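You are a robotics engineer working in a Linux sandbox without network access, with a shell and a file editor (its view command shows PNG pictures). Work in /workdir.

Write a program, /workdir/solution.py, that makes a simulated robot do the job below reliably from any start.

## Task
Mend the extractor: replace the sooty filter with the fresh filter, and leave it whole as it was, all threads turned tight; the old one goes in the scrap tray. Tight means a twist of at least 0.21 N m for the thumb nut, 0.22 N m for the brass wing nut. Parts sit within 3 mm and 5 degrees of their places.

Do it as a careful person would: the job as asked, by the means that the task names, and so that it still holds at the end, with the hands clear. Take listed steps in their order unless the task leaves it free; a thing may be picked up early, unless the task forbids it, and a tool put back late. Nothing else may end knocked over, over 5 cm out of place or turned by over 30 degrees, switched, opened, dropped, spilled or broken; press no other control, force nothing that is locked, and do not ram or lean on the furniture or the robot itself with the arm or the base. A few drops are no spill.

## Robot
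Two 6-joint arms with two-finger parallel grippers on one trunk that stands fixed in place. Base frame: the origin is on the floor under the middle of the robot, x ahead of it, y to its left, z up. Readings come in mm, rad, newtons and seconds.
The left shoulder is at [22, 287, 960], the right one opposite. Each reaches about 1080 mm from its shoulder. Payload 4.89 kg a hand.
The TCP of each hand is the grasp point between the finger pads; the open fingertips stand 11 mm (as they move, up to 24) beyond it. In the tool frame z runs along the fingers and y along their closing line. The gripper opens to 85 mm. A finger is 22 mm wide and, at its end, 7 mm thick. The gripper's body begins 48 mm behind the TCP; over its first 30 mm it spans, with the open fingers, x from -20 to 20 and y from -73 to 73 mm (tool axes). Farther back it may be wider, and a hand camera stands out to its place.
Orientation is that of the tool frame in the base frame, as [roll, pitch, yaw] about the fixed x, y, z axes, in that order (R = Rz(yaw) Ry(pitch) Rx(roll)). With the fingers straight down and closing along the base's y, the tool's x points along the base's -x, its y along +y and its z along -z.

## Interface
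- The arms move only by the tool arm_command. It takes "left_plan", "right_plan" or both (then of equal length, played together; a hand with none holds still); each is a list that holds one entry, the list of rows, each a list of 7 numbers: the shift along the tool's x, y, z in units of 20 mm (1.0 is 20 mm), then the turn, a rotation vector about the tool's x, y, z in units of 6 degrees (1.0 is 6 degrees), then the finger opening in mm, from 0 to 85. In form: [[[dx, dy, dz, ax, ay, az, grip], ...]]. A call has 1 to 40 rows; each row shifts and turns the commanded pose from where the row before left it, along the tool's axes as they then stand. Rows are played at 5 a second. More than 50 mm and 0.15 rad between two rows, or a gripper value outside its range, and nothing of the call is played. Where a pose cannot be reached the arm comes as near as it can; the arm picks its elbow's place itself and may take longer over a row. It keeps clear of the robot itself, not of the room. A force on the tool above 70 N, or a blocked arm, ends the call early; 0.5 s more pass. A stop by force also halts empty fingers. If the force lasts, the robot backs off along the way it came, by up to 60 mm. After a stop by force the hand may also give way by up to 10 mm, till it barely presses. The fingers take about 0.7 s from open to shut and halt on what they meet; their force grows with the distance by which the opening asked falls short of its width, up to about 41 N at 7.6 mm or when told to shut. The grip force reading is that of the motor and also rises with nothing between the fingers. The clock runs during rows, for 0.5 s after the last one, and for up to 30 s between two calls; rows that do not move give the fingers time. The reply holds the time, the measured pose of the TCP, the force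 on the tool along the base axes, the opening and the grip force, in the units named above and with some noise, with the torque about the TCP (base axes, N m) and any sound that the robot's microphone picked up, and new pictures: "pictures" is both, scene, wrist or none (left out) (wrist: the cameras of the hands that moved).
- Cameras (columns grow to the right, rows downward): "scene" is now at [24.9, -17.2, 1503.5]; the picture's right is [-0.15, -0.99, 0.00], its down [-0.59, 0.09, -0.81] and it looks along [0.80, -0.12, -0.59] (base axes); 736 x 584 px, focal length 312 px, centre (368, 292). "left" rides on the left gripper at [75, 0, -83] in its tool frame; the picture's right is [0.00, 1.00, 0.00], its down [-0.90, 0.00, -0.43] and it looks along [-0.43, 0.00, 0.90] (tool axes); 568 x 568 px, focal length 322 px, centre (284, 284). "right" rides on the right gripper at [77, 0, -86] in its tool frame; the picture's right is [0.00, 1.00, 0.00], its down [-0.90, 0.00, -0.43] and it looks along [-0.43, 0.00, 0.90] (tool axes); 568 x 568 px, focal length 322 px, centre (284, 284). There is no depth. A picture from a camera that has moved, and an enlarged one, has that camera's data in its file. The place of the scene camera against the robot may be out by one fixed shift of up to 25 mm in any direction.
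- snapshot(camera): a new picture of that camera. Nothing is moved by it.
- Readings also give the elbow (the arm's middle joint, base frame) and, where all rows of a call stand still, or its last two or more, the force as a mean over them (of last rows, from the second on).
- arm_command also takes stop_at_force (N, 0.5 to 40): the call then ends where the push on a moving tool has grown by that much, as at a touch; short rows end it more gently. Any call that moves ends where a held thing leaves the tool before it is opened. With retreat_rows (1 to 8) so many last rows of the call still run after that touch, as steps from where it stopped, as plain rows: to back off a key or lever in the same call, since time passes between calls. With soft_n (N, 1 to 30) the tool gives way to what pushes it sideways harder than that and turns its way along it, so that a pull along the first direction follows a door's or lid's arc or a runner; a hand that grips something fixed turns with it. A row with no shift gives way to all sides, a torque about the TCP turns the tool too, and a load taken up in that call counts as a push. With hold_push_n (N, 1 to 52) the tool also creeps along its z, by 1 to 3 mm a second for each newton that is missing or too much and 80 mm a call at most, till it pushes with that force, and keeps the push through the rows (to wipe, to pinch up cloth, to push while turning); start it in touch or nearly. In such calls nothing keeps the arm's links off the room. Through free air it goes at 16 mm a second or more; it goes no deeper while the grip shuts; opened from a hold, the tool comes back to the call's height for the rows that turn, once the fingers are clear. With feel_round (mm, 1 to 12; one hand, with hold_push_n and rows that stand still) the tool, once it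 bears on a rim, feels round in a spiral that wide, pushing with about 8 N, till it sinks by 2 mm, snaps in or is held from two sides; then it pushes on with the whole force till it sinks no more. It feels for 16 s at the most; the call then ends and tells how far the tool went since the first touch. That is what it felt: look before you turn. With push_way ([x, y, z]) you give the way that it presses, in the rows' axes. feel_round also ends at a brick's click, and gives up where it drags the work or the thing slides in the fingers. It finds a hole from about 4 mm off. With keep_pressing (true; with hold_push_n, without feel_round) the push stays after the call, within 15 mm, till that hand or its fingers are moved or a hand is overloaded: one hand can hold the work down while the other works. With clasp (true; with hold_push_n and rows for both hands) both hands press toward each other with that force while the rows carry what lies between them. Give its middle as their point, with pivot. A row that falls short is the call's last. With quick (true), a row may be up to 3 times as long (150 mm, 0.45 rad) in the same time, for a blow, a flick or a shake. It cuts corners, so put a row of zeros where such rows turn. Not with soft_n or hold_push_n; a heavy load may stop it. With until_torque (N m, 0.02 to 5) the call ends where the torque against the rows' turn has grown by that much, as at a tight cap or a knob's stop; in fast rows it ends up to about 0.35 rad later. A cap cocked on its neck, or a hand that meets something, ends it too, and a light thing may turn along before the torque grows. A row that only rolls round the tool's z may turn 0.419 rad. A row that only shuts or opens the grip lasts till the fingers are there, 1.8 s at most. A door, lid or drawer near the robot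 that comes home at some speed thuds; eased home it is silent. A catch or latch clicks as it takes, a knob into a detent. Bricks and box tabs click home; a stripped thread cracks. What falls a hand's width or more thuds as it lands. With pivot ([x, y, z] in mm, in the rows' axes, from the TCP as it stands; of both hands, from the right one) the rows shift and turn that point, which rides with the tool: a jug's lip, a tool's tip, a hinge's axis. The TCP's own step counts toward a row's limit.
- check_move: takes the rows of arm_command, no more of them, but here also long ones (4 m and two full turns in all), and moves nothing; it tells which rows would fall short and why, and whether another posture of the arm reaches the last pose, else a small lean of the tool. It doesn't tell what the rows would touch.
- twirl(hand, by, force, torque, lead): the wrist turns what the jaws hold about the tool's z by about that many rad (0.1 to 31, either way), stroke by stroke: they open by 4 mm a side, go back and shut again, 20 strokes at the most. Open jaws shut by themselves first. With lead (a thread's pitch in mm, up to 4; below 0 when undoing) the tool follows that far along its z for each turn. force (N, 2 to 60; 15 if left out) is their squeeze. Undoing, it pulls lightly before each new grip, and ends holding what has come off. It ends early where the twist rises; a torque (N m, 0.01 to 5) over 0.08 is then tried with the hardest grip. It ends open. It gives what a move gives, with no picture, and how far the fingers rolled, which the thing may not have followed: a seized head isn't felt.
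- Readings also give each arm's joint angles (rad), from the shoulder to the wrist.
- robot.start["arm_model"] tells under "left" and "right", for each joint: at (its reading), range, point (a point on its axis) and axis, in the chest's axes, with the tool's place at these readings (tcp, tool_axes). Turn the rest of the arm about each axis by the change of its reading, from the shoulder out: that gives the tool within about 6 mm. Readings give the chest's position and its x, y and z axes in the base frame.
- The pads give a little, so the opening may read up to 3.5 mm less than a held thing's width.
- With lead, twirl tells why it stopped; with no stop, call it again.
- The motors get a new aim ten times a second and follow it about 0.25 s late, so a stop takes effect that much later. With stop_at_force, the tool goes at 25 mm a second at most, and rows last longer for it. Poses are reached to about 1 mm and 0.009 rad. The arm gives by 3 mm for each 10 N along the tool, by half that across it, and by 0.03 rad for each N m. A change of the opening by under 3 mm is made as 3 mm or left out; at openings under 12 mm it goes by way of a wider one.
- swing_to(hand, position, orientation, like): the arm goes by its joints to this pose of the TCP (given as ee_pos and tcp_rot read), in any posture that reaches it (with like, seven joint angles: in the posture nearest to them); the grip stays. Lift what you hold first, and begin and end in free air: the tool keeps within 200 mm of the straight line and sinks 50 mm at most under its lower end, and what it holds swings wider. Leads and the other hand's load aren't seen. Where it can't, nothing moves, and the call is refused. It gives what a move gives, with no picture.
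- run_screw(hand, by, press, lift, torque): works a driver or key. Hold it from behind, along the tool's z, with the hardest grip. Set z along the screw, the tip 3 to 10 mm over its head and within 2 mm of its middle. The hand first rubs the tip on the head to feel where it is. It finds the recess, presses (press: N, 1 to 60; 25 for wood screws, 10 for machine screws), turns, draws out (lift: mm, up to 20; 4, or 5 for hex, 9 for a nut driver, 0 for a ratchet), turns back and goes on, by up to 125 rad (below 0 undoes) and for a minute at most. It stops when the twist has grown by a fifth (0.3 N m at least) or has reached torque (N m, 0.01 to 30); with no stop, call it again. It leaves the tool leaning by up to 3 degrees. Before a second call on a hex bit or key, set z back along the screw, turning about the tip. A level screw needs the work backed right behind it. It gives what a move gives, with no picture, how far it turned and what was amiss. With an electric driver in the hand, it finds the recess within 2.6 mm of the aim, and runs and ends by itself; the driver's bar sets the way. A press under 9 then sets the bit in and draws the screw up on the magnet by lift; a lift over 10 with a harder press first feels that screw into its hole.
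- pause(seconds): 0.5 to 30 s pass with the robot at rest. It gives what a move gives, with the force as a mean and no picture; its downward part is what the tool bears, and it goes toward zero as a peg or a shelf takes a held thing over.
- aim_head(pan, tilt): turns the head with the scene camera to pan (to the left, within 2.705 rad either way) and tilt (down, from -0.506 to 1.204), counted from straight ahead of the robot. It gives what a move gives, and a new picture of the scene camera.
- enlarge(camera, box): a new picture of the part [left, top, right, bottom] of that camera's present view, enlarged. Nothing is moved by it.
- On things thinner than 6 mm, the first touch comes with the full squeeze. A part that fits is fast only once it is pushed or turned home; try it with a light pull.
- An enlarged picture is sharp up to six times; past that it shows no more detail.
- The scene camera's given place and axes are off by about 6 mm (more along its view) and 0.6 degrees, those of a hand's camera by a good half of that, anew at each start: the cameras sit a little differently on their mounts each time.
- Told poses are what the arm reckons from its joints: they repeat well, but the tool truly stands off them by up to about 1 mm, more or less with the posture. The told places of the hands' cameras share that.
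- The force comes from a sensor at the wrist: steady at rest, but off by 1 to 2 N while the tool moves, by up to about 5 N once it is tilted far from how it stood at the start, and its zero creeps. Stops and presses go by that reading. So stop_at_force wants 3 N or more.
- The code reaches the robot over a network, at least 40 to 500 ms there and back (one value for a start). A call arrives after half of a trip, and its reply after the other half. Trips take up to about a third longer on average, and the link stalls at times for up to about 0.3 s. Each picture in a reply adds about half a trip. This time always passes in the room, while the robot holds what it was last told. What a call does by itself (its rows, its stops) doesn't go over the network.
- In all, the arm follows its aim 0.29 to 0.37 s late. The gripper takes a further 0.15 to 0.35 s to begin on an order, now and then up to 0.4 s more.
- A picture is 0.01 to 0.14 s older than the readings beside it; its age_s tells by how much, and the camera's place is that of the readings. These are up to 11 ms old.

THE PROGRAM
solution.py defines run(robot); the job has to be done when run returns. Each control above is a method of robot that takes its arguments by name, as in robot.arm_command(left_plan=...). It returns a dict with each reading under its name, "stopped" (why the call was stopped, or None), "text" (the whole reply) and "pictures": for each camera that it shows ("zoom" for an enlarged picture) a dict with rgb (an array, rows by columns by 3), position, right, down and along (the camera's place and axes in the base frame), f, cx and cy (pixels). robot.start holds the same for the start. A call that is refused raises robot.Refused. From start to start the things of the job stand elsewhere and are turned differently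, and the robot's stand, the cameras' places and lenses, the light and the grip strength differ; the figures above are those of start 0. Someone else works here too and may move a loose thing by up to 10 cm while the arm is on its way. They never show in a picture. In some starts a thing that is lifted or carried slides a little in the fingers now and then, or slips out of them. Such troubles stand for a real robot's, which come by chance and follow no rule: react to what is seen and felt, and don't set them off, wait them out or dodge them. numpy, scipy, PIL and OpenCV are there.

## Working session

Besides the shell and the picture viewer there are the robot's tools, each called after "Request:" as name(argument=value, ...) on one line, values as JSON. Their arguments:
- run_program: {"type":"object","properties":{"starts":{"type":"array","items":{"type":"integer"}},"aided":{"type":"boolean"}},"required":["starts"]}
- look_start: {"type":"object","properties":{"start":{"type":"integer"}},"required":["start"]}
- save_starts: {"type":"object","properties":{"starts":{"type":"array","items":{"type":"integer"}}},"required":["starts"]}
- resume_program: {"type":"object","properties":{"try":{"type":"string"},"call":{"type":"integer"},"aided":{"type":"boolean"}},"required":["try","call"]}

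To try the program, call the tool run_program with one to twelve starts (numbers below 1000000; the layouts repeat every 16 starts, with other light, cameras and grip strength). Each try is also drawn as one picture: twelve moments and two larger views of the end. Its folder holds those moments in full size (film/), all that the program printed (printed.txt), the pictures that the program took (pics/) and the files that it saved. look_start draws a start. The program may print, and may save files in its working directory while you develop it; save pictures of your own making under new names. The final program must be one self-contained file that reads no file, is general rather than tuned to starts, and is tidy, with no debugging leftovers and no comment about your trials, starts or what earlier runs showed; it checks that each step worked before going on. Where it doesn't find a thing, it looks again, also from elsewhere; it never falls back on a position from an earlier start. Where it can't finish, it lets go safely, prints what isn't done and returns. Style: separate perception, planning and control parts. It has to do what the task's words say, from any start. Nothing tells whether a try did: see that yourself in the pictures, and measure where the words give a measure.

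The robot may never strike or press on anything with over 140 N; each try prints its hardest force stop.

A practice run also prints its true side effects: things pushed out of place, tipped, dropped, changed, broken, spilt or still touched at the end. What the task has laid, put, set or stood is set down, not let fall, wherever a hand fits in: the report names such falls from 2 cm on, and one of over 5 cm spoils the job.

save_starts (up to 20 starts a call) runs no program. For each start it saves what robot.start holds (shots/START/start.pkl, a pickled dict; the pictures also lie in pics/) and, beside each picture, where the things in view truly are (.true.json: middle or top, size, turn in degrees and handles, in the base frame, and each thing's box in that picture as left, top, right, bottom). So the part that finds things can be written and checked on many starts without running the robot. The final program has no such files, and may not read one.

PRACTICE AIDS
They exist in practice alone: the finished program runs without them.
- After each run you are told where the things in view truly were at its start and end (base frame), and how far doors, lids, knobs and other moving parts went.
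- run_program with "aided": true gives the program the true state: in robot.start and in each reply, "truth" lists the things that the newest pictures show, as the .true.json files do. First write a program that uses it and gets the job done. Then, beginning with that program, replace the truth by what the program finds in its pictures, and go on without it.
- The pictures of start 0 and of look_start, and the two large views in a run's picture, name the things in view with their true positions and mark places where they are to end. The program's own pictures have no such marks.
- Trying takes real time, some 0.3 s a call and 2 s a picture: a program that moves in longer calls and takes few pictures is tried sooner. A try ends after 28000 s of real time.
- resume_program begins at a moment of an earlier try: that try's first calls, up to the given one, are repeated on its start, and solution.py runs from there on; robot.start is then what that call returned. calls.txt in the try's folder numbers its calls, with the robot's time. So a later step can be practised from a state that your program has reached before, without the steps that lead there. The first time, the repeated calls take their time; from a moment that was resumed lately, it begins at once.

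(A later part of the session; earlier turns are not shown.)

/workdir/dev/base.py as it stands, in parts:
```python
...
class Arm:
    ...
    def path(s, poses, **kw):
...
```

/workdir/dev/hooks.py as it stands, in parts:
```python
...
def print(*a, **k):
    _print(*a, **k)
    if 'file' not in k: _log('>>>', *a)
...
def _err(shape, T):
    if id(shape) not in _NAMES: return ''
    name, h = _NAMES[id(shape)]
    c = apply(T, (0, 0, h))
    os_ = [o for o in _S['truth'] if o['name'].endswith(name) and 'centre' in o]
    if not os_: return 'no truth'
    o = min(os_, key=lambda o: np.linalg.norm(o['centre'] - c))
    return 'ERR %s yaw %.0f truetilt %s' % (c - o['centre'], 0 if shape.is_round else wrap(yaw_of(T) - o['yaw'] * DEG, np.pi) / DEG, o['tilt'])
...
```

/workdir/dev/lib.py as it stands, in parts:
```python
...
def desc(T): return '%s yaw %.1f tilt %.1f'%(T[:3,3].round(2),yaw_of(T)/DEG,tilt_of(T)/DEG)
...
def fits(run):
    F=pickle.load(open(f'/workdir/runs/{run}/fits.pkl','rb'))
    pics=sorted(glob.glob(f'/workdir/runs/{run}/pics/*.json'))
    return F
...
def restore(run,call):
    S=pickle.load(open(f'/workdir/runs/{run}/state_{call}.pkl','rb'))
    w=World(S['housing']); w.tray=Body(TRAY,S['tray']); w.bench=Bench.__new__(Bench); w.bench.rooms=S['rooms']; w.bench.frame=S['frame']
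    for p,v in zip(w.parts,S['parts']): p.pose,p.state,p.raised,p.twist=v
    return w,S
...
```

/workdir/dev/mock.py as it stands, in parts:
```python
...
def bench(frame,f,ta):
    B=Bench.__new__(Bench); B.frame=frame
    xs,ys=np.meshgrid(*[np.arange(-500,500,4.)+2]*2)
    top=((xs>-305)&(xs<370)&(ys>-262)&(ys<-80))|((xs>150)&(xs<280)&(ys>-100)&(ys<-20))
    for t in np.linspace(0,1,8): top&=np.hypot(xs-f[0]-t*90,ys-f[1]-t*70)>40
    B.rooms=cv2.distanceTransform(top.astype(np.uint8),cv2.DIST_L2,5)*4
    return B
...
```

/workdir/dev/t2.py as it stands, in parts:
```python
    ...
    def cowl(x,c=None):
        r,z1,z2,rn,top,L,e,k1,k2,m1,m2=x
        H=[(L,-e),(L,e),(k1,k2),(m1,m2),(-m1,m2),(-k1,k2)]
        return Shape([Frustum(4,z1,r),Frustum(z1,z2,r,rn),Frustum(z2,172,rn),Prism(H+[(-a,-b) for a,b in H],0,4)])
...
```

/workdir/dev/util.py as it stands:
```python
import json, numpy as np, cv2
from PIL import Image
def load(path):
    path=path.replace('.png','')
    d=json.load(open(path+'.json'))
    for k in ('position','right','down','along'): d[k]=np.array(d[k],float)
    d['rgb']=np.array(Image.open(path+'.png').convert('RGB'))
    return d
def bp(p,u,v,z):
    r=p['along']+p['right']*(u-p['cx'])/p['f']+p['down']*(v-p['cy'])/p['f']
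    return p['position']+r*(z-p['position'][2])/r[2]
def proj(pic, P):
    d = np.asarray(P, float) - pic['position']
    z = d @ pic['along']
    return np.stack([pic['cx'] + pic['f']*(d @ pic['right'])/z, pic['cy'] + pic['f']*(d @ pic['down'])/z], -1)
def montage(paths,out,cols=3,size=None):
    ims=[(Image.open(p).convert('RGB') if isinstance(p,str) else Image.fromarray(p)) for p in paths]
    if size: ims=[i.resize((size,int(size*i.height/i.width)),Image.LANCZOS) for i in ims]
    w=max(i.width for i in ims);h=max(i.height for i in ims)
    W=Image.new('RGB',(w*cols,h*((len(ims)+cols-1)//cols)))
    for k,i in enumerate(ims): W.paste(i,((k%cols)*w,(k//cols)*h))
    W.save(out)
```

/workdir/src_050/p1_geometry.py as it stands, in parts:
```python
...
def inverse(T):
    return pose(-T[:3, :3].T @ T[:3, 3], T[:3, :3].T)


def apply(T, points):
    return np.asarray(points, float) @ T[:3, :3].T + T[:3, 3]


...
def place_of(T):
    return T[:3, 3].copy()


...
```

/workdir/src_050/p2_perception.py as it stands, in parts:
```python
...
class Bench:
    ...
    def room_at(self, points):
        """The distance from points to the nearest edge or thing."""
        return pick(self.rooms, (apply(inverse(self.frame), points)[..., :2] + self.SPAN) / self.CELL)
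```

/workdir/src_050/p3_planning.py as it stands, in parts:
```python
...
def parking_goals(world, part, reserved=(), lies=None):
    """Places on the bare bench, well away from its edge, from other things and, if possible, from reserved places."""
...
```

```bash
cd /workdir; awk '/=== tighten right wing/{f=1} f' runs/051_start4/log.txt > /tmp/l.txt; sed -n 16,200p /tmp/l.txt | cut -c1-150 | sed 's/no truth//' | (head -8; echo ...) ; tail -34 /tmp/l.txt | cut -c1-150 | sed 's/no truth//'
```

```text
1772.5 #725 travel right [ 817.4  -81.7 1034.7] h82 l-63 off 0.3
1772.5 #726    look_at<confirm brass wing nut p165 sup 0.81 [825.8 -27.2 986.4] y127 t0 
1777.1 #729    look_at<approach brass wing nut p166 sup 0.82 [825.8 -26.8 986.4] y127 t0 
1779.0 #730 window right start 112 W 60 [ 823.3  -40.5 1010.7] h82 l-63
1789.1 #734   stroke h7.5 a60 w16.0  F [ 2.6 -0.4  1.5] tw -0.06 piv [826.1 -27. ] st 0 p167 sup 0.82 y127 z986.5 
1799.0 #738   stroke h7.3 a60 w16.0  F [ 1.5  0.1 -0.2] tw -0.01 piv [826.2 -27. ] st 0 p168 sup 0.83 y72 z986.4 
1810.1 #742   stroke h7.2 a60 w36.1  F [0.3 0.1 0.9] tw 0.02 piv [826.3 -27. ] st 0 p169 sup 0.81 y32 z986.3 
1821.6 #746   stroke h7.0 a60 w15.6  F [ 0.5 -0.6 -0. ] tw 0.01 piv [826.3 -27.1] st 0 p170 sup 0.81 y-27 z985.6 
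...
1887.8 #770   stroke h5.7 a60 w15.6  F [-1.9 -3.4  0.3] tw 0.10 piv [826.3 -27.5] st 0 p176 sup 0.81 y-28 z984.4 
1897.1 #774   stroke h5.4 a60 w16.0  F [-1.6  0.9  0.1] tw 0.00 piv [826.2 -27.4] st 0 p177 sup 0.84 y-108 z984.4 
1908.5 #778   stroke h5.3 a60 w36.1  F [-0.7  0.7  0.7] tw 0.10 piv [826.1 -27.3] st 0 p178 sup 0.82 y-148 z984.4 
1919.9 #782   stroke h5.1 a60 w15.6  F [ 1.2 -2.6  0.8] tw 0.05 piv [826.1 -27.5] st 0 p179 sup 0.82 y152 z983.8 
1929.4 #786   stroke h4.8 a60 w16.0  F [-0.7  0.9 -0.3] tw 0.06 piv [826.1 -27.4] st 0 p180 sup 0.83 y72 z983.7 
1940.7 #790   stroke h4.7 a60 w36.1  F [-0.8  0.8  0.4] tw -0.00 piv [826.  -27.3] st 0 p181 sup 0.82 y32 z983.8 
1952.1 #794   stroke h4.5 a60 w15.6  F [ 0.7 -2.9  0.3] tw 0.05 piv [826.  -27.6] st 0 p182 sup 0.81 y-28 z983.1 
1962.0 #798   stroke h4.2 a60 w16.0  F [-1.6  0.5 -0. ] tw 0.04 piv [825.8 -27.4] st 0 p183 sup 0.83 y-108 z983.2 
1973.5 #802   stroke h4.0 a60 w36.1  F [4.5 1.  0.4] tw 0.03 piv [826.3 -27.6] st 0 p184 sup 0.82 y-148 z983.0 
1980.8 #806   stroke h3.8 a1 w16.0 RES F [ 1.6  3.5 -1.1] tw 0.42 piv [826.3 -27.6] st 0 p185 sup 0.82 y152 z982.4 
1990.3 #810   stroke h3.8 a60 w16.0  F [-1.7  0.7  0.2] tw -0.04 piv [826.2 -27.5] st 0 p186 sup 0.80 y132 z982.8 
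1999.6 #814   stroke h3.6 a60 w16.0  F [-1.4  0.5 -0. ] tw -0.04 piv [826.1 -27.4] st 0 p187 sup 0.84 y72 z982.6 
2011.1 #818   stroke h3.4 a60 w36.1  F [-1.3  0.5 -0.1] tw -0.04 piv [825.9 -27.3] st 0 p188 sup 0.83 y32 z982.7 
2022.5 #822   stroke h3.2 a60 w15.6  F [ 0.9 -2.7  0.9] tw -0.06 piv [825.9 -27.5] st 0 p189 sup 0.81 y-27 z981.9 
2032.1 #826   stroke h2.9 a60 w16.0  F [2.4 0.8 0.3] tw -0.07 piv [826.2 -27.6] st 0 p190 sup 0.83 y-108 z981.9 
2043.6 #830   stroke h2.8 a60 w36.1  F [-2.   0.8  0.3] tw -0.08 piv [826.  -27.4] st 0 p191 sup 0.82 y-148 z982.0 
2055.1 #834   stroke h2.6 a60 w15.6  F [ 2.2 -2.3  0.6] tw -0.01 piv [826.1 -27.7] st 0 p192 sup 0.81 y152 z981.2 
2064.8 #838   stroke h2.3 a60 w16.0  F [-0.8  0.8  0.2] tw 0.05 piv [826.1 -27.6] st 0 p193 sup 0.84 y72 z981.4 
2076.2 #842   stroke h2.2 a60 w36.1  F [-1.1  0.9 -0. ] tw -0.08 piv [826.  -27.5] st 0 p194 sup 0.80 y32 z980.9 
2082.4 #846   stroke h2.0 a1 w16.0 RES F [ 2.1  3.3 -0.8] tw 0.42 piv [826.  -27.5] st 0 p195 sup 0.81 y-28 z980.8 
2101.3 #865     nips 0:37 4:37 8:25 12:23 16:20 20:20 24:11 28:11 32:12 36:1 40:2 44:4 48:-1 52:-3 56:-0 60:1 -> 0.33
2101.3 #865   stroke h1.9 a60 w15.6 RES F [-0.8  0.8 -0. ] tw 0.01 piv [825.9 -27.4] st 0 p196 sup 0.81 y-48 z980.7 
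2118.3 #880     nips 19:12 23:11 27:17 31:12 35:2 39:7 43:-8 47:5 51:3 55:-7 59:-7 60:-1 -> 0.33
2118.3 #880   stroke h1.7 a60 w16.0 RES F [-0.5 -0.1  0.7] tw -0.01 piv [825.9 -27.4] st 0 p197 sup 0.84 y-107 z980.7 
2139.2 #899     nips 0:31 4:34 8:34 12:23 16:26 20:25 24:9 28:9 32:1 36:-2 40:4 44:2 48:-6 52:-15 56:-3 60:-5 -> 0.33
2139.2 #899   stroke h1.5 a60 w36.1 RES F [1.9 1.3 0.6] tw -0.05 piv [826.2 -27.4] st 0 p198 sup 0.84 y-148 z980.1 
2159.9 #918     nips 0:32 4:35 8:28 12:21 16:17 20:21 24:18 28:17 32:10 36:2 40:-2 44:-4 48:-4 52:3 56:-4 60:-1 -> 0.33
2159.9 #918   stroke h1.3 a60 w15.6 RES F [ 0.2 -3.3  0.1] tw -0.01 piv [826.  -27.7] st 0 p199 sup 0.84 y152 z979.9 
2176.4 #933     nips 19:12 23:15 27:3 31:-2 35:-1 39:-3 43:-6 47:-9 51:3 55:-4 59:-11 60:-8 -> 0.33
2176.4 #933   stroke h1.1 a60 w16.0 RES F [-0.9  0.5  0.2] tw -0.08 piv [825.9 -27.6] st 0 p200 sup 0.87 y73 z979.7 
2181.9 #936 >>> The right wing nut is tight: it bore 0.33 N m.
2181.9 #936 >>> The filter is replaced and the extractor is closed.
2189.1 #937 travel right [ 350. -450. 1260.] h180 l-0 off 0.7
2189.1 #937 >>> END real 2141 pics 200
```

```bash
cd /workdir; for f in runs/051_*/log.txt runs/046_*/log.txt runs/044_*/log.txt; do awk -v f=$(basename $(dirname $f)) '/===/{step=$4" "$5} /window/{w=$4" "$8" "$(NF-1)" "$NF; lean=$NF} /nips/{ if (lean=="l-63"||lean=="l-55"||lean=="l-42") { $1="";$2="";$3=""; print f, w, $0}}' $f; done | cut -c1-175
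```

```text
051_start212 right 60 h82 l-63    5:-18 9:-5 13:-11 17:-3 21:-1 25:-1 29:-1 33:-1 37:9 41:15 45:8 49:7 53:2 57:3 60:4 -> 0.11
051_start212 right 60 h82 l-63    0:-17 4:-13 8:-11 12:-1 16:-3 20:4 24:-2 28:-3 32:3 36:-2 40:-5 44:-0 48:-5 52:-3 56:2 60:3 -> 0.11
051_start212 right 60 h82 l-63    0:-15 4:-14 8:-12 12:-7 16:-5 20:-6 24:-6 28:-3 32:0 36:-7 40:3 44:9 48:-0 52:3 56:-1 60:3 -> 0.11
051_start212 right 60 h82 l-63    20:-9 24:-12 28:-5 32:-0 36:-10 40:-4 44:10 48:-3 52:-8 56:-4 60:3 60:8 -> 0.11
051_start212 right 60 h82 l-63    0:-13 4:-15 8:-12 12:-5 16:-3 20:-2 24:7 28:-2 32:-2 36:-2 40:4 44:-2 48:5 52:10 56:8 60:2 -> 0.11
051_start212 right 60 h82 l-63    0:-11 4:-8 8:-5 12:-1 16:2 20:-6 24:-5 28:0 32:-8 36:7 40:7 44:4 48:4 52:7 56:3 60:-1 -> 0.11
051_start212 right 60 h82 l-63    20:-2 24:-12 28:4 32:4 36:-1 40:-2 44:8 48:-3 52:2 56:-3 60:2 60:-2 -> 0.11
051_start212 right 60 h82 l-63    0:-10 4:-5 8:-4 12:1 16:6 20:2 24:4 28:4 32:10 36:6 40:4 44:6 48:6 52:4 56:18 60:0 -> 0.11
051_start212 right 60 h82 l-63    0:-10 4:-2 8:-8 12:-3 16:-1 20:6 24:3 28:1 32:9 36:4 40:2 44:7 48:10 52:5 56:8 60:6 -> 0.11
051_start212 right 60 h82 l-63    19:-16 23:-3 27:-7 31:10 35:6 39:8 43:5 47:5 51:4 55:2 59:5 60:3 -> 0.11
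051_start212 right 60 h82 l-63    0:-14 4:-5 8:-6 12:1 16:-1 20:1 24:-2 28:3 28:2 -> 0.11
051_start212 right 60 h82 l-63    0:-15 4:-1 8:-5 12:11 16:20 20:25 24:27 28:28 32:43 36:56 -> 0.42
051_start219 right 60 h82 l-63    0:1 4:4 8:6 12:5 16:-4 20:3 24:-4 28:0 28:-1 -> 0.05
051_start219 right 60 h82 l-63    0:3 4:10 8:5 12:13 16:11 20:25 24:20 28:44 32:39 36:42 -> 0.42
051_start227 right 60 h82 l-63    0:-38 4:-25 8:-27 12:-16 16:-15 20:-10 24:-9 28:-4 28:-6 -> 0.00
051_start227 right 60 h82 l-63    0:-32 4:-27 8:-25 12:-26 16:-22 20:-9 24:-5 28:-0 32:-8 36:-3 40:3 44:3 48:7 52:3 56:12 60:4 -> 0.08
051_start227 right 60 h82 l-63    0:-42 4:-33 8:-23 12:-9 16:-1 20:11 24:21 28:16 32:27 36:52 40:58 -> 0.46
051_start308 right 60 h82 l-63    0:10 4:23 8:20 12:19 16:22 20:26 24:42 28:38 32:40 -> 0.40
051_start311 right 58 h80 l-63    0:-10 4:0 8:-6 12:-9 16:-0 20:7 24:8 28:-1 28:1 -> 0.05
051_start311 right 58 h80 l-63    0:-9 4:-9 8:-4 12:0 16:4 20:3 24:2 28:8 32:4 36:-1 40:12 44:-3 48:1 52:-4 56:-2 58:-1 -> 0.05
051_start311 right 58 h80 l-63    0:-14 4:-9 8:-8 12:1 16:1 20:11 24:10 28:13 32:19 36:26 40:27 44:38 48:45 52:57 -> 0.47
051_start4 right 60 h82 l-63    0:37 4:37 8:25 12:23 16:20 20:20 24:11 28:11 32:12 36:1 40:2 44:4 48:-1 52:-3 56:-0 60:1 -> 0.33
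051_start4 right 60 h82 l-63    19:12 23:11 27:17 31:12 35:2 39:7 43:-8 47:5 51:3 55:-7 59:-7 60:-1 -> 0.33
051_start4 right 60 h82 l-63    0:31 4:34 8:34 12:23 16:26 20:25 24:9 28:9 32:1 36:-2 40:4 44:2 48:-6 52:-15 56:-3 60:-5 -> 0.33
051_start4 right 60 h82 l-63    0:32 4:35 8:28 12:21 16:17 20:21 24:18 28:17 32:10 36:2 40:-2 44:-4 48:-4 52:3 56:-4 60:-1 -> 0.33
051_start4 right 60 h82 l-63    19:12 23:15 27:3 31:-2 35:-1 39:-3 43:-6 47:-9 51:3 55:-4 59:-11 60:-8 -> 0.33
046_start307 right 60 h82 l-63    0:30 4:31 8:30 12:34 16:28 20:17 24:22 28:13 28:9 -> 0.32
046_start307 right 60 h82 l-63    0:39 4:37 8:29 12:26 16:24 20:20 24:24 28:16 32:9 36:15 40:3 44:7 48:6 52:1 56:9 60:6 -> 0.35
046_start307 right 60 h82 l-63    0:26 4:31 8:29 12:29 16:32 20:30 24:33 28:36 32:41 36:40 -> 0.39
046_start311 right 58 h80 l-63    0:-8 4:-1 8:1 12:-2 16:-7 20:2 24:-2 28:4 28:2 -> 0.01
046_start311 right 58 h80 l-63    0:-9 4:0 8:-2 12:-7 16:2 20:1 24:5 28:-1 32:15 36:7 40:7 44:7 48:8 52:2 56:13 58:13 -> 0.10
046_start311 right 58 h80 l-63    0:-19 4:-8 8:2 12:13 16:-0 20:16 24:14 28:16 32:37 36:52 40:39 -> 0.43
046_start315 right 58 h82 l-63    0:-26 4:-31 8:-25 12:-18 16:-25 20:-5 24:-14 28:-7 32:-8 36:-9 40:-2 44:-1 48:-2 52:9 56:9 58:9 -> 0.09
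046_start315 right 58 h82 l-63    0:-29 4:-21 8:-32 12:-14 16:-17 20:-18 24:-20 28:-9 32:-7 36:-14 40:-3 44:-5 48:-6 52:4 56:8 58:20 -> 0.11
046_start315 right 58 h82 l-63    0:-21 4:-25 8:-26 12:-23 16:-22 20:-14 24:-6 28:-24 32:-11 36:-8 40:-7 44:-3 48:0 52:6 56:11 58:18 -> 0.12
046_start315 right 58 h82 l-63    17:-28 21:-21 25:-20 29:-19 33:-13 37:-7 41:-5 45:-5 49:-8 53:1 57:6 58:15 -> 0.12
046_start315 right 58 h82 l-63    0:-34 4:-24 8:-25 12:-32 16:-29 20:-29 24:-15 28:-22 32:-16 36:-12 40:-7 44:-9 48:5 52:5 56:5 58:2 -> 0.12
046_start315 right 58 h82 l-63    0:-28 4:-28 8:-23 12:-24 16:-26 20:-19 24:-22 28:-16 32:-19 36:-11 40:2 44:-16 48:5 52:-6 56:3 58:2 -> 0.12
046_start315 right 58 h82 l-63    18:-32 22:-26 26:-19 30:-27 34:-25 38:-9 42:-21 46:-11 50:8 54:-3 58:-9 58:-5 -> 0.12
046_start315 right 58 h82 l-63    0:-28 4:-31 8:-33 12:-40 16:-24 20:-25 24:-24 28:-27 32:-18 36:-16 40:-13 44:-9 48:-8 52:-0 56:7 58:3 -> 0.12
046_start315 right 58 h82 l-63    0:-29 4:-30 8:-34 12:-33 16:-24 20:-21 24:-10 28:-28 32:-21 36:-16 40:-11 44:-6 48:-4 52:3 56:-5 58:-11 -> 0.12
046_start315 right 58 h82 l-63    17:-20 21:-23 25:-18 29:-20 33:-10 37:-11 41:-10 45:-7 49:0 53:7 57:-2 58:-9 -> 0.12
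046_start315 right 58 h82 l-63    0:-32 4:-32 8:-30 12:-26 16:-19 20:-27 24:-19 28:-26 28:-24 -> 0.12
046_start315 right 58 h82 l-63    0:-19 4:-18 8:-24 12:-15 16:-19 20:-18 24:-15 28:-23 32:-15 36:-9 40:-2 44:-2 48:9 52:4 56:5 58:13 -> 0.12
046_start315 right 58 h82 l-63    0:-23 4:-15 8:-14 12:-16 16:-15 20:-5 24:6 28:0 32:16 36:33 40:38 44:50 -> 0.40
044_start212 right 60 h82 l-63    13:-13 17:-4 21:-2 25:2 29:-2 33:6 37:5 41:13 45:1 49:8 53:5 57:11 60:8 -> 0.08
044_start212 right 60 h82 l-63    0:-9 4:-10 8:-1 12:-2 16:-3 20:-1 24:4 28:3 32:-1 36:12 40:12 44:8 48:5 52:14 56:5 60:9 -> 0.11
044_start212 right 60 h82 l-63    0:-15 4:-9 8:-5 12:-3 16:6 20:5 24:1 28:-0 32:1 36:7 40:9 44:4 48:10 52:2 56:6 60:7 -> 0.11
044_start212 right 60 h82 l-63    19:-6 23:1 27:-2 31:-5 35:-3 39:-3 43:5 47:5 51:2 55:8 59:-1 60:6 -> 0.11
044_start212 right 60 h82 l-63    0:-13 4:-10 8:-6 12:-8 16:-5 20:-2 24:-4 28:-7 32:3 36:7 40:-5 44:-8 48:6 52:6 56:1 60:5 -> 0.11
044_start212 right 60 h82 l-63    0:-17 4:-10 8:-7 12:-9 16:-3 20:6 24:6 28:-1 32:2 36:3 40:4 44:7 48:2 52:4 56:3 60:-2 -> 0.11
044_start212 right 60 h82 l-63    19:-12 23:-0 27:-4 31:-6 35:1 39:6 43:-5 47:-1 51:5 55:-4 59:-5 60:2 -> 0.11
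044_start212 right 60 h82 l-63    0:-22 4:-12 8:-4 12:-5 16:-10 20:-9 24:-7 28:3 32:2 36:-5 40:4 44:2 48:3 52:7 56:6 60:-5 -> 0.11
044_start212 right 60 h82 l-63    0:-17 4:-9 8:-8 12:-18 16:-6 20:-12 24:2 28:3 32:-5 36:-3 40:5 44:4 48:-1 52:-4 56:1 60:4 -> 0.11
044_start212 right 60 h82 l-63    19:-16 23:-8 27:-6 31:-6 35:-0 39:1 43:2 47:1 51:1 55:-1 59:1 60:-5 -> 0.11
044_start212 right 60 h82 l-63    0:-17 4:-9 8:-9 12:-6 16:-7 20:-8 24:2 28:4 28:4 -> 0.11
044_start212 right 60 h82 l-63    0:-9 4:-5 8:-5 12:6 16:12 20:19 24:23 28:40 32:41 36:52 -> 0.44
044_start215 right 56 h82 l-63    8:-4 12:6 16:-1 20:-2 24:-3 28:-4 32:2 36:-5 40:-2 44:0 48:5 52:-1 56:10 -> 0.05
044_start215 right 56 h82 l-63    0:14 4:16 8:13 12:6 16:10 20:6 24:0 28:-1 32:-3 36:-11 40:-9 44:-9 48:-0 52:12 56:4 56:1 -> 0.14
044_start215 right 56 h82 l-63    0:15 4:18 8:5 12:7 16:9 20:2 24:-1 28:-7 32:2 36:-4 40:-15 44:0 48:-2 52:4 56:4 56:4 -> 0.14
044_start215 right 56 h82 l-63    15:-7 19:1 23:-11 27:-11 31:-9 35:-5 39:-7 43:2 47:-12 51:4 55:2 56:-4 -> 0.14
044_start215 right 56 h82 l-63    0:8 4:5 8:9 12:8 16:9 20:-1 24:-0 28:-7 32:-2 36:-4 40:-2 44:-6 48:-11 52:5 56:9 56:10 -> 0.14
044_start215 right 56 h82 l-63    0:22 4:8 8:17 12:-0 16:6 20:3 24:-5 28:-10 32:-10 36:-12 40:-0 44:3 48:-7 52:11 56:4 56:4 -> 0.16
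044_start215 right 56 h82 l-63    15:-6 19:-7 23:8 27:-8 31:-1 35:-1 39:-4 43:-15 47:-2 51:-1 55:2 56:7 -> 0.16
044_start215 right 56 h82 l-63    0:11 4:18 8:10 12:11 16:-1 20:4 24:-5 28:-1 32:3 36:1 40:-2 44:-5 48:-5 52:5 56:4 56:-2 -> 0.16
044_start215 right 56 h82 l-63    0:11 4:5 8:7 12:3 16:-6 20:3 24:-3 28:3 32:-3 36:0 40:-10 44:-6 48:4 52:6 56:10 56:7 -> 0.16
044_start215 right 56 h82 l-63    15:-17 19:-11 23:-10 27:-5 31:-7 35:0 39:-2 43:-13 47:1 51:2 55:-3 56:3 -> 0.16
044_start215 right 56 h82 l-63    0:13 4:13 8:10 12:-2 16:-3 20:3 24:5 28:-6 28:-9 -> 0.16
044_start215 right 56 h82 l-63    0:17 4:13 8:6 12:4 16:7 20:8 24:6 28:12 32:7 36:19 40:27 44:32 48:36 52:27 56:35 56:13 -> 0.33
044_start215 right 56 h82 l-63    0:54 4:58 -> 0.43
044_start219 right 58 h82 l-63    0:-1 4:3 8:6 12:5 16:5 20:4 24:5 28:-1 28:-9 -> 0.05
044_start219 right 58 h82 l-63    0:7 4:7 8:4 12:4 16:4 20:-3 24:5 28:0 32:-5 36:-1 40:-1 44:5 48:3 52:3 56:9 58:9 -> 0.07
044_start219 right 58 h82 l-63    0:-6 4:-1 8:8 12:16 16:16 20:13 24:24 28:36 32:28 36:47 40:50 -> 0.42
044_start222 right 62 h86 l-55    0:8 4:9 8:8 12:8 16:16 20:12 24:5 28:8 32:4 36:3 40:-2 44:4 48:9 52:10 56:4 60:-2 62:8 -> 0.12
044_start222 right 62 h86 l-55    0:2 4:10 8:5 12:12 16:2 20:5 24:7 28:2 32:-3 36:6 40:10 44:13 48:3 52:-4 56:-2 60:3 62:-3 -> 0.12
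044_start222 right 62 h86 l-55    22:6 26:7 30:2 34:5 38:3 42:10 46:-1 50:-10 54:-5 58:-6 62:1 62:-2 -> 0.12
044_start222 right 62 h86 l-55    0:0 4:4 8:15 12:8 16:9 20:16 24:15 28:13 32:11 36:6 40:4 44:8 48:5 52:-0 56:-6 60:-2 62:-1 -> 0.15
044_start222 right 62 h86 l-55    0:11 4:14 8:10 12:14 16:8 20:7 24:3 28:10 32:3 36:8 40:8 44:5 48:8 52:10 56:3 60:2 62:-5 -> 0.15
044_start222 right 62 h86 l-55    22:3 26:7 30:10 34:10 38:3 42:4 46:7 50:3 54:3 58:10 62:9 -> 0.15
044_start222 right 62 h86 l-55    0:8 4:11 8:11 12:11 16:11 20:7 24:14 28:-3 32:19 36:19 40:3 44:0 48:6 52:-1 56:3 60:10 62:3 -> 0.15
044_start222 right 62 h86 l-55    0:11 4:14 8:13 12:6 16:11 20:11 24:5 28:6 32:17 36:15 40:10 44:11 48:7 52:8 56:0 60:3 62:4 -> 0.15
044_start222 right 62 h86 l-55    22:4 26:7 30:21 34:9 38:6 42:11 46:7 50:10 54:-1 58:6 62:-4 -> 0.15
044_start222 right 62 h86 l-55    0:6 4:16 8:11 12:11 16:9 20:5 24:9 28:21 28:16 -> 0.15
044_start222 right 62 h86 l-55    0:12 4:15 8:15 12:-0 16:3 20:12 24:12 28:31 32:43 36:50 -> 0.41
044_start227 right 58 h82 l-63    0:-32 4:-26 8:-22 12:-14 16:-19 20:-14 24:-7 28:-5 28:-8 -> 0.00
044_start227 right 58 h82 l-63    0:-30 4:-30 8:-21 12:-12 16:-13 20:-13 24:-9 28:-4 32:-5 36:-3 40:0 44:6 48:1 52:8 56:5 58:7 -> 0.07
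044_start227 right 58 h82 l-63    0:-39 4:-24 8:-26 12:-10 16:-8 20:-1 24:1 28:7 32:12 36:24 40:43 44:45 48:56 -> 0.48
```

```bash
cd /workdir; python - <<'EOF'
import glob,re,numpy as np
for f in sorted(glob.glob('runs/051_*/log.txt')+glob.glob('runs/046_*/log.txt')):
    out=[];cur=None
    for l in open(f):
        if '===' in l: step=' '.join(l.split()[4:6])
        if ' window ' in l: cur=[step,l.split()[-1],l.split()[7],[]]; out.append(cur)
        if 'nips' in l: cur[3].append([tuple(map(int,x.split(':'))) for x in l.split('nips')[1].split('->')[0].split()])
    s=f.split('/')[1]
    for step,lean,W,n in out:
        if not n or lean in('l-63','l-55'): continue
        pts=np.array([p for k in n[:-1] for p in k]) if len(n)>2 else None
        if pts is None: s+=' | %s %s n%d'%(step[:5],lean,len(n)); continue
        pts=np.array([p for k in n[:-2] for p in k]) if len(n)>3 else pts
        a=pts[:,0]; lo=pts[a<a.min()+20,1].mean(); hi=pts[a>a.max()-20,1].mean()
        s+=' | %s %s n%d %d:%.0f %d:%.0f'%(step[:5],lean,len(n),a.min(),lo,a.max(),hi)
    print(s)
EOF
grep -h "nips" runs/051_start401/log.txt runs/051_start405/log.txt | cut -c1-260 | tail -14
```

```text
046_start306 | thumb l0 n1 | left  l15 n1 | right l15 n1
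046_start307 | thumb l8 n1 | left  l15 n1
046_start308 | thumb l8 n1 | left  l15 n1
046_start311 | thumb l-0 n1 | left  l15 n1
046_start312 | thumb l0 n1 | left  l15 n1 | right l15 n1
046_start315 | thumb l8 n1 | left  l15 n1
051_start212 | thumb l8 n1 | left  l15 n1
051_start219 | thumb l8 n1 | left  l15 n1
051_start227 | thumb l8 n1 | left  l15 n1
051_start306 | thumb l-0 n1 | left  l15 n1 | right l15 n1
051_start308 | thumb l8 n1 | left  l15 n1
051_start310 | thumb l-0 n1 | left  l15 n1 | right l15 n1
051_start311 | thumb l-0 n1 | left  l15 n1
051_start4 | thumb l8 n1 | left  l15 n1
051_start401 | thumb l-0 n1 | left  l15 n1 | right l15 n1
051_start405 | thumb l-0 n1 | left  l15 n1 | right l15 n1
051_start407
051_start410
1165.4 #471     nips 0:-0 4:3 8:5 12:3 16:2 20:2 24:3 28:3 32:3 36:4 40:4 44:5 48:8 52:8 56:11 60:12 64:13 68:18 72:15 76:23 80:36 84:42 88:41 -> 0.39
1473.3 #603     nips 9:4 13:43 17:43 21:37 -> 0.41
1810.6 #748     nips 0:16 4:28 8:37 12:39 16:32 20:23 24:23 28:17 32:15 36:12 40:5 44:1 48:-3 52:14 56:35 60:44 64:52 -> 0.44
1089.2 #482     nips 0:-1 4:-0 8:2 12:1 16:3 20:3 24:1 28:3 32:2 36:2 40:-0 44:1 48:4 52:8 56:9 60:8 64:10 68:14 72:17 76:20 80:16 84:17 88:24 92:29 96:33 100:17 104:29 108:33 112:35 116:39 120:41 -> 0.38
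1392.8 #627     nips 0:-6 4:-1 8:-2 12:-0 16:0 20:-1 24:-2 28:-0 32:1 36:3 40:3 44:6 48:10 52:13 56:22 60:26 64:33 68:39 72:43 76:47 -> 0.43
1678.9 #757     nips 15:-8 19:19 23:29 27:29 31:29 35:25 39:21 43:19 47:13 51:9 55:4 59:2 63:-1 67:4 71:39 75:39 79:47 -> 0.42
```

```bash
cd /workdir; python - <<'EOF'
import sys; sys.path.insert(0,'dev')
from lib import *
import glob
fs=sorted(glob.glob('runs/051_start407/pics/*.png'),key=lambda f:int(os.path.basename(f).split('_')[0]))
print(len(fs),[os.path.basename(f) for f in fs[:5]], os.path.basename(fs[-1]))
F=fits('051_start407')
sel=[f for f in F if 471<=f['call']<=483]
print([(f['call'],f['caller'],round(f['support'],2)) for f in sel][:60])
print([os.path.basename(f) for f in fs if 480<int(os.path.basename(f).split('_')[0])<530])
EOF
```

```text
350 ['000_scene.png', '000_left.png', '000_right.png', '004_zoom.png', '005_zoom.png'] 862_zoom.png
[(472, 'hunt_fallen<locate', np.float64(0.51)), (472, 'hunt_fallen<locate', 0.0), (472, 'hunt_fallen<locate', np.float64(0.61)), (472, 'hunt_fallen<locate', np.float64(0.55)), (472, 'hunt_fallen<locate', np.float64(0.76)), (472, 'hunt_fallen<locate', np.float64(0.61)), (472, 'hunt_fallen<locate', np.float64(0.92)), (472, 'hunt_fallen<locate', np.float64(0.83)), (472, 'hunt_fallen<locate', 0.0), (472, 'hunt_fallen<locate', 0.0), (473, 'hunt_fallen<locate', np.float64(0.5)), (473, 'hunt_fallen<locate', np.float64(0.52)), (473, 'hunt_fallen<locate', np.float64(0.44)), (476, 'look_at<confirm', np.float64(0.39)), (477, 'hunt_fallen<locate', np.float64(0.59)), (477, 'hunt_fallen<locate', np.float64(0.39)), (477, 'hunt_fallen<locate', np.float64(0.35)), (477, 'hunt_fallen<locate', np.float64(0.44)), (477, 'hunt_fallen<locate', np.float64(0.3)), (477, 'hunt_fallen<locate', np.float64(0.34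)), (477, 'hunt_fallen<locate', np.float64(0.36)), (477, 'hunt_fallen<locate', np.float64(0.33)), (477, 'hunt_fallen<locate', np.float64(0.31)), (477, 'hunt_fallen<locate', np.float64(0.65)), (478, 'hunt_fallen<locate', np.float64(0.39)), (478, 'hunt_fallen<locate', np.float64(0.7)), (478, 'hunt_fallen<locate', np.float64(0.36)), (481, 'look_at<confirm', np.float64(0.17)), (482, 'hunt_fallen<locate', np.float64(0.5)), (482, 'hunt_fallen<locate', np.float64(0.5)), (482, 'hunt_fallen<locate', np.float64(0.55)), (482, 'hunt_fallen<locate', np.float64(0.58)), (482, 'hunt_fallen<locate', np.float64(0.47)), (482, 'hunt_fallen<locate', np.float64(0.48)), (482, 'hunt_fallen<locate', np.float64(0.76)), (482, 'hunt_fallen<locate', np.float64(0.57)), (482, 'hunt_fallen<locate', np.float64(0.56)), (482, 'hunt_fallen<locate', np.float64(0.62)), (483, 'hunt_fallen<locate', np.float64(0.28)), (483, 'hunt_fallen<locate', np.float64(0.74)), (483, 'hunt_fallen<locate', np.float64(0.28))]
['481_zoom.png', '483_zoom.png', '486_zoom.png', '491_zoom.png', '493_zoom.png', '501_zoom.png', '503_zoom.png', '506_zoom.png', '509_zoom.png', '510_zoom.png', '511_zoom.png', '513_zoom.png', '516_zoom.png', '524_zoom.png', '526_zoom.png', '527_zoom.png']
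```

```bash
cd /workdir; python - <<'EOF'
import sys; sys.path.insert(0,'dev')
from lib import *
import glob
sel=[501,503,506,509,510,511,513,516]
ims=[]
for n in sel:
    im=cv2.resize(cv2.imread(glob.glob(f'runs/051_start407/pics/{n}_*.png')[0]),(340,340)); cv2.putText(im,str(n),(5,20),0,.7,(0,0,255),2); ims.append(im)
cv2.imwrite('/tmp/a.png',np.vstack([np.hstack(ims[:4]),np.hstack(ims[4:])]))
EOF
```

```text
(no output)
```

View /tmp/a.png

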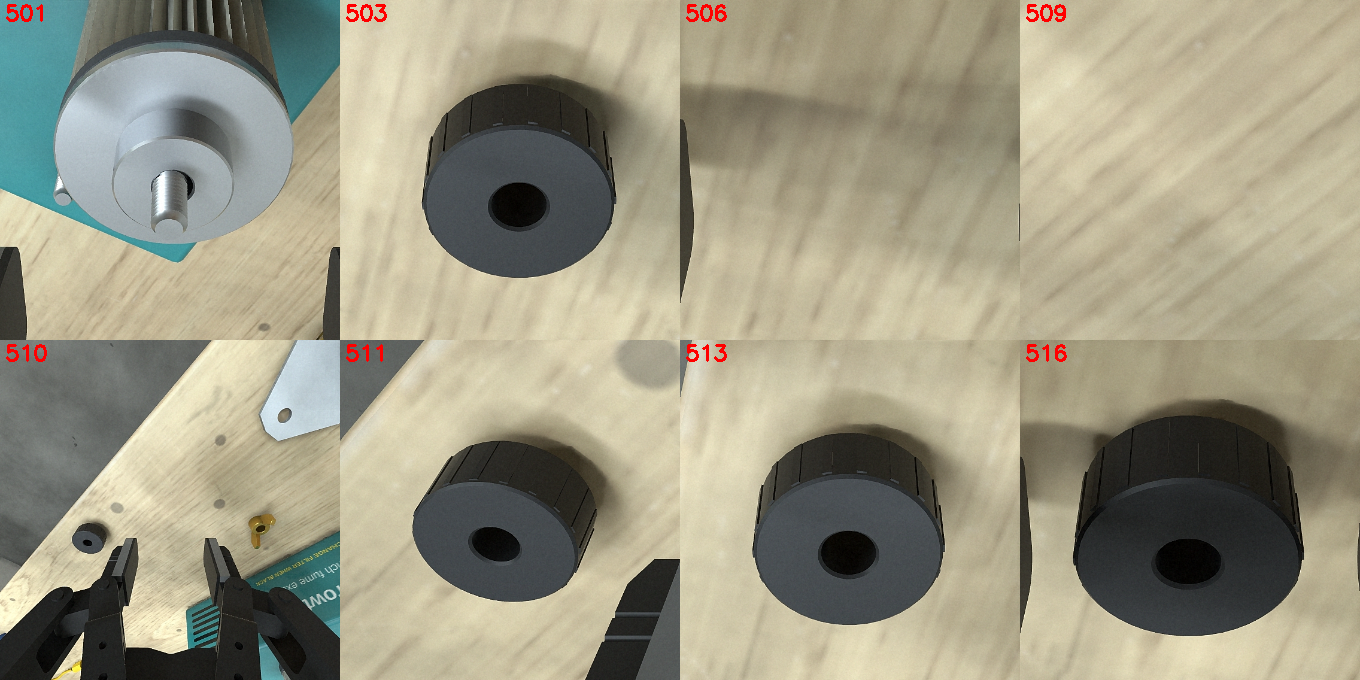

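```bash
cd /workdir; python - <<'EOF'
import sys; sys.path.insert(0,'dev')
from lib import *
import glob
fs=sorted(glob.glob('runs/051_start407/pics/*.png'),key=lambda f:int(os.path.basename(f).split('_')[0]))
fs=[f for f in fs if int(os.path.basename(f).split('_')[0])>=526][:8]
ims=[]
for f in fs:
    im=cv2.resize(cv2.imread(f),(340,340)); cv2.putText(im,os.path.basename(f)[:3],(5,20),0,.7,(0,0,255),2); ims.append(im)
cv2.imwrite('/tmp/a.png',np.vstack([np.hstack(ims[:4]),np.hstack(ims[4:])]))
EOF
```

```text
(no output)
```

View /tmp/a.png

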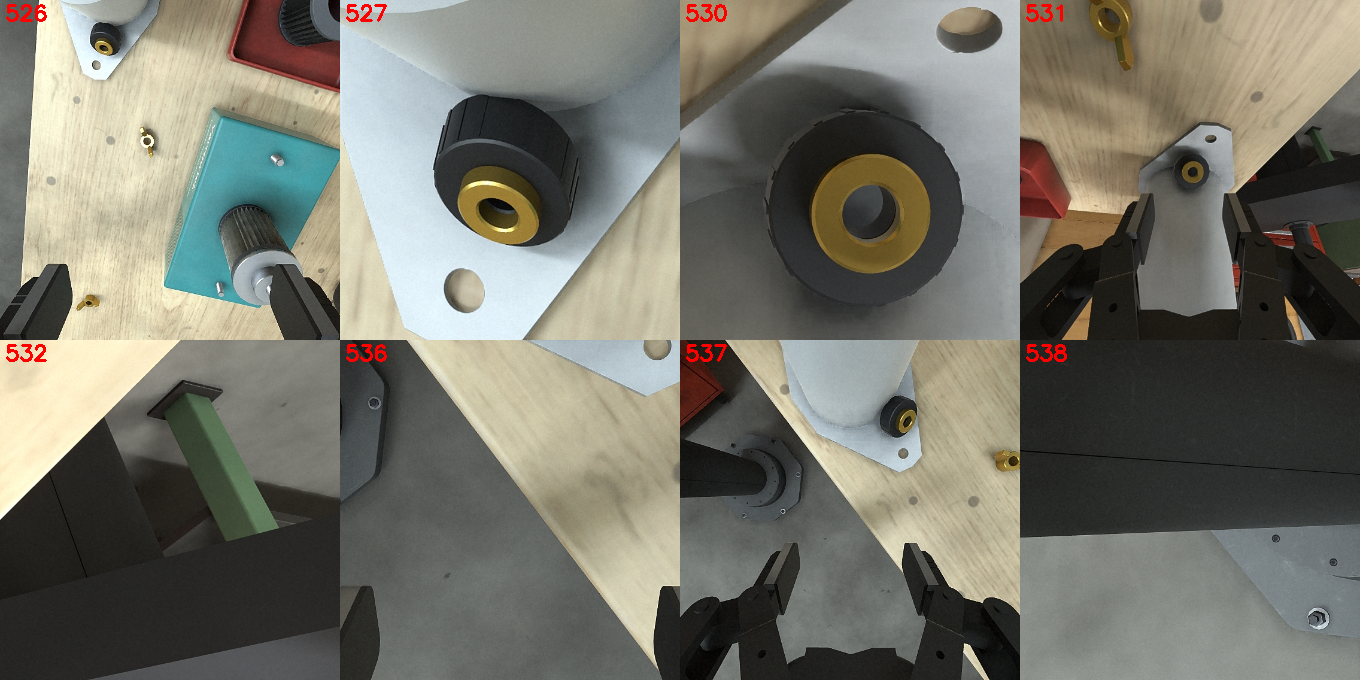

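```bash
cd /workdir; ls runs/051_start410/*.pkl | head; python - <<'EOF'
import sys; sys.path.insert(0,'dev')
from lib import *
w,S=restore('051_start410',222)
print(desc(inverse(w.housing.pose)@w.cowl.pose), S['arms']['right'][0][:3,3])
w0,S0=restore('051_start410',212)
g=parking_goals(w0,w0.cowl)
for k in np.argsort(g.costs)[:8]: print(desc(inverse(w0.housing.pose)@g.poses[k]),g.costs[k].round(2), w0.bench.room_at(g.poses[k][:3,3]))
img=cv2.applyColorMap(np.clip(w.bench.rooms*2,0,255).astype(np.uint8),cv2.COLORMAP_JET)
img=cv2.resize(img,None,fx=3,fy=3)
def px(p): return tuple(((apply(inverse(w.bench.frame),p)[:2]+500)/4*3).astype(int).tolist())
cv2.circle(img,px(place_of(w.cowl.pose)),30,(255,255,255),2)
cv2.circle(img,px(place_of(w.housing.pose)),30,(0,0,0),2)
cv2.imwrite('/tmp/a.png',img[::-1][200:650])
EOF
grep -h -B1 -A3 "cowl slipped\|filter slipped" runs/0[345]*/log.txt | grep LOCATED | cut -c1-120
```

```text
runs/051_start410/fits.pkl
runs/051_start410/state_119.pkl
runs/051_start410/state_19.pkl
runs/051_start410/state_212.pkl
runs/051_start410/state_222.pkl
runs/051_start410/state_274.pkl
runs/051_start410/state_295.pkl
runs/051_start410/state_314.pkl
runs/051_start410/state_333.pkl
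runs/051_start410/state_352.pkl
[ 213.24 -181.09   68.18] yaw -0.1 tilt 0.1 [ 684.3 -282.3 1136.7]
[ 220. -180.    0.] yaw 0.0 tilt 0.0 -4.41 96.0
[ 220. -180.    0.] yaw 180.0 tilt 0.0 -4.41 96.0
[ 260. -180.    0.] yaw 0.0 tilt 0.0 -4.11 87.875984
[ 260. -180.    0.] yaw 180.0 tilt 0.0 -4.11 87.875984
[ 240. -200.    0.] yaw 0.0 tilt 0.0 -4.09 76.0
[ 240. -200.    0.] yaw 180.0 tilt 0.0 -4.09 76.0
[ 180. -180.    0.] yaw 0.0 tilt 0.0 -4.06 96.0
[ 180. -180.    0.] yaw 180.0 tilt 0.0 -4.06 96.0
 795.3 #332 LOCATED fresh filter loose p93 [573.3 -90.5 900.4] y0 t0 ab [  -1. -123.   43.] true [ 0.7  1.5 -0.9] tilt 0
 835.3 #348 LOCATED fresh filter loose p93 [577.7 -84.6 900.2] y-0 t0 ab [  -2. -116.   43.] true [-0.7 -2.4 -0.7] tilt 
 487.6 #220 LOCATED cowl loose p64 [457.4 -47.8 900.9] y-47 t0 ab [ -62. -181.   87.] true [-0.4 -1.2 -0.9] tilt 0 0.72 
1014.9 #381 LOCATED sooty filter fallen p94 [769.1  33.6 975.6] y-45 t1 ab [  2.  -1. 117.] none
1558.2 #539 LOCATED cowl loose p120 [515.1  30.9 900.2] y-45 t0 ab [-177. -182.   87.] none 0.84 0.34 0.37 0.35
1062.2 #412 LOCATED fresh filter loose p106 [ 686.8 -105.5  900.1] y0 t0 ab [  39. -154.   42.] none 0.83 0.23
1405.0 #562 LOCATED cowl loose p130 [525.  112.7 901.7] y-41 t0 ab [-177. -166.   86.] none 0.81 0.40 0.34 0.42
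1154.2 #454 LOCATED fresh filter loose p116 [704.5 -14.3 900.5] y-0 t0 ab [  44. -123.   41.] none 0.82 0.27
1020.4 #404 LOCATED fresh filter loose p101 [692.9 -69.  900.6] y0 t0 ab [  18. -128.   42.] none 0.83 0.24
 856.5 #344 LOCATED fresh filter loose p86 [ 645.7 -112.7  900.4] y0 t0 ab [  66. -142.   43.] none 0.79 0.24
1079.0 #409 LOCATED fresh filter loose p107 [738.5 -41.4 900.3] y0 t0 ab [  83. -122.   41.] none 0.74 0.44
```

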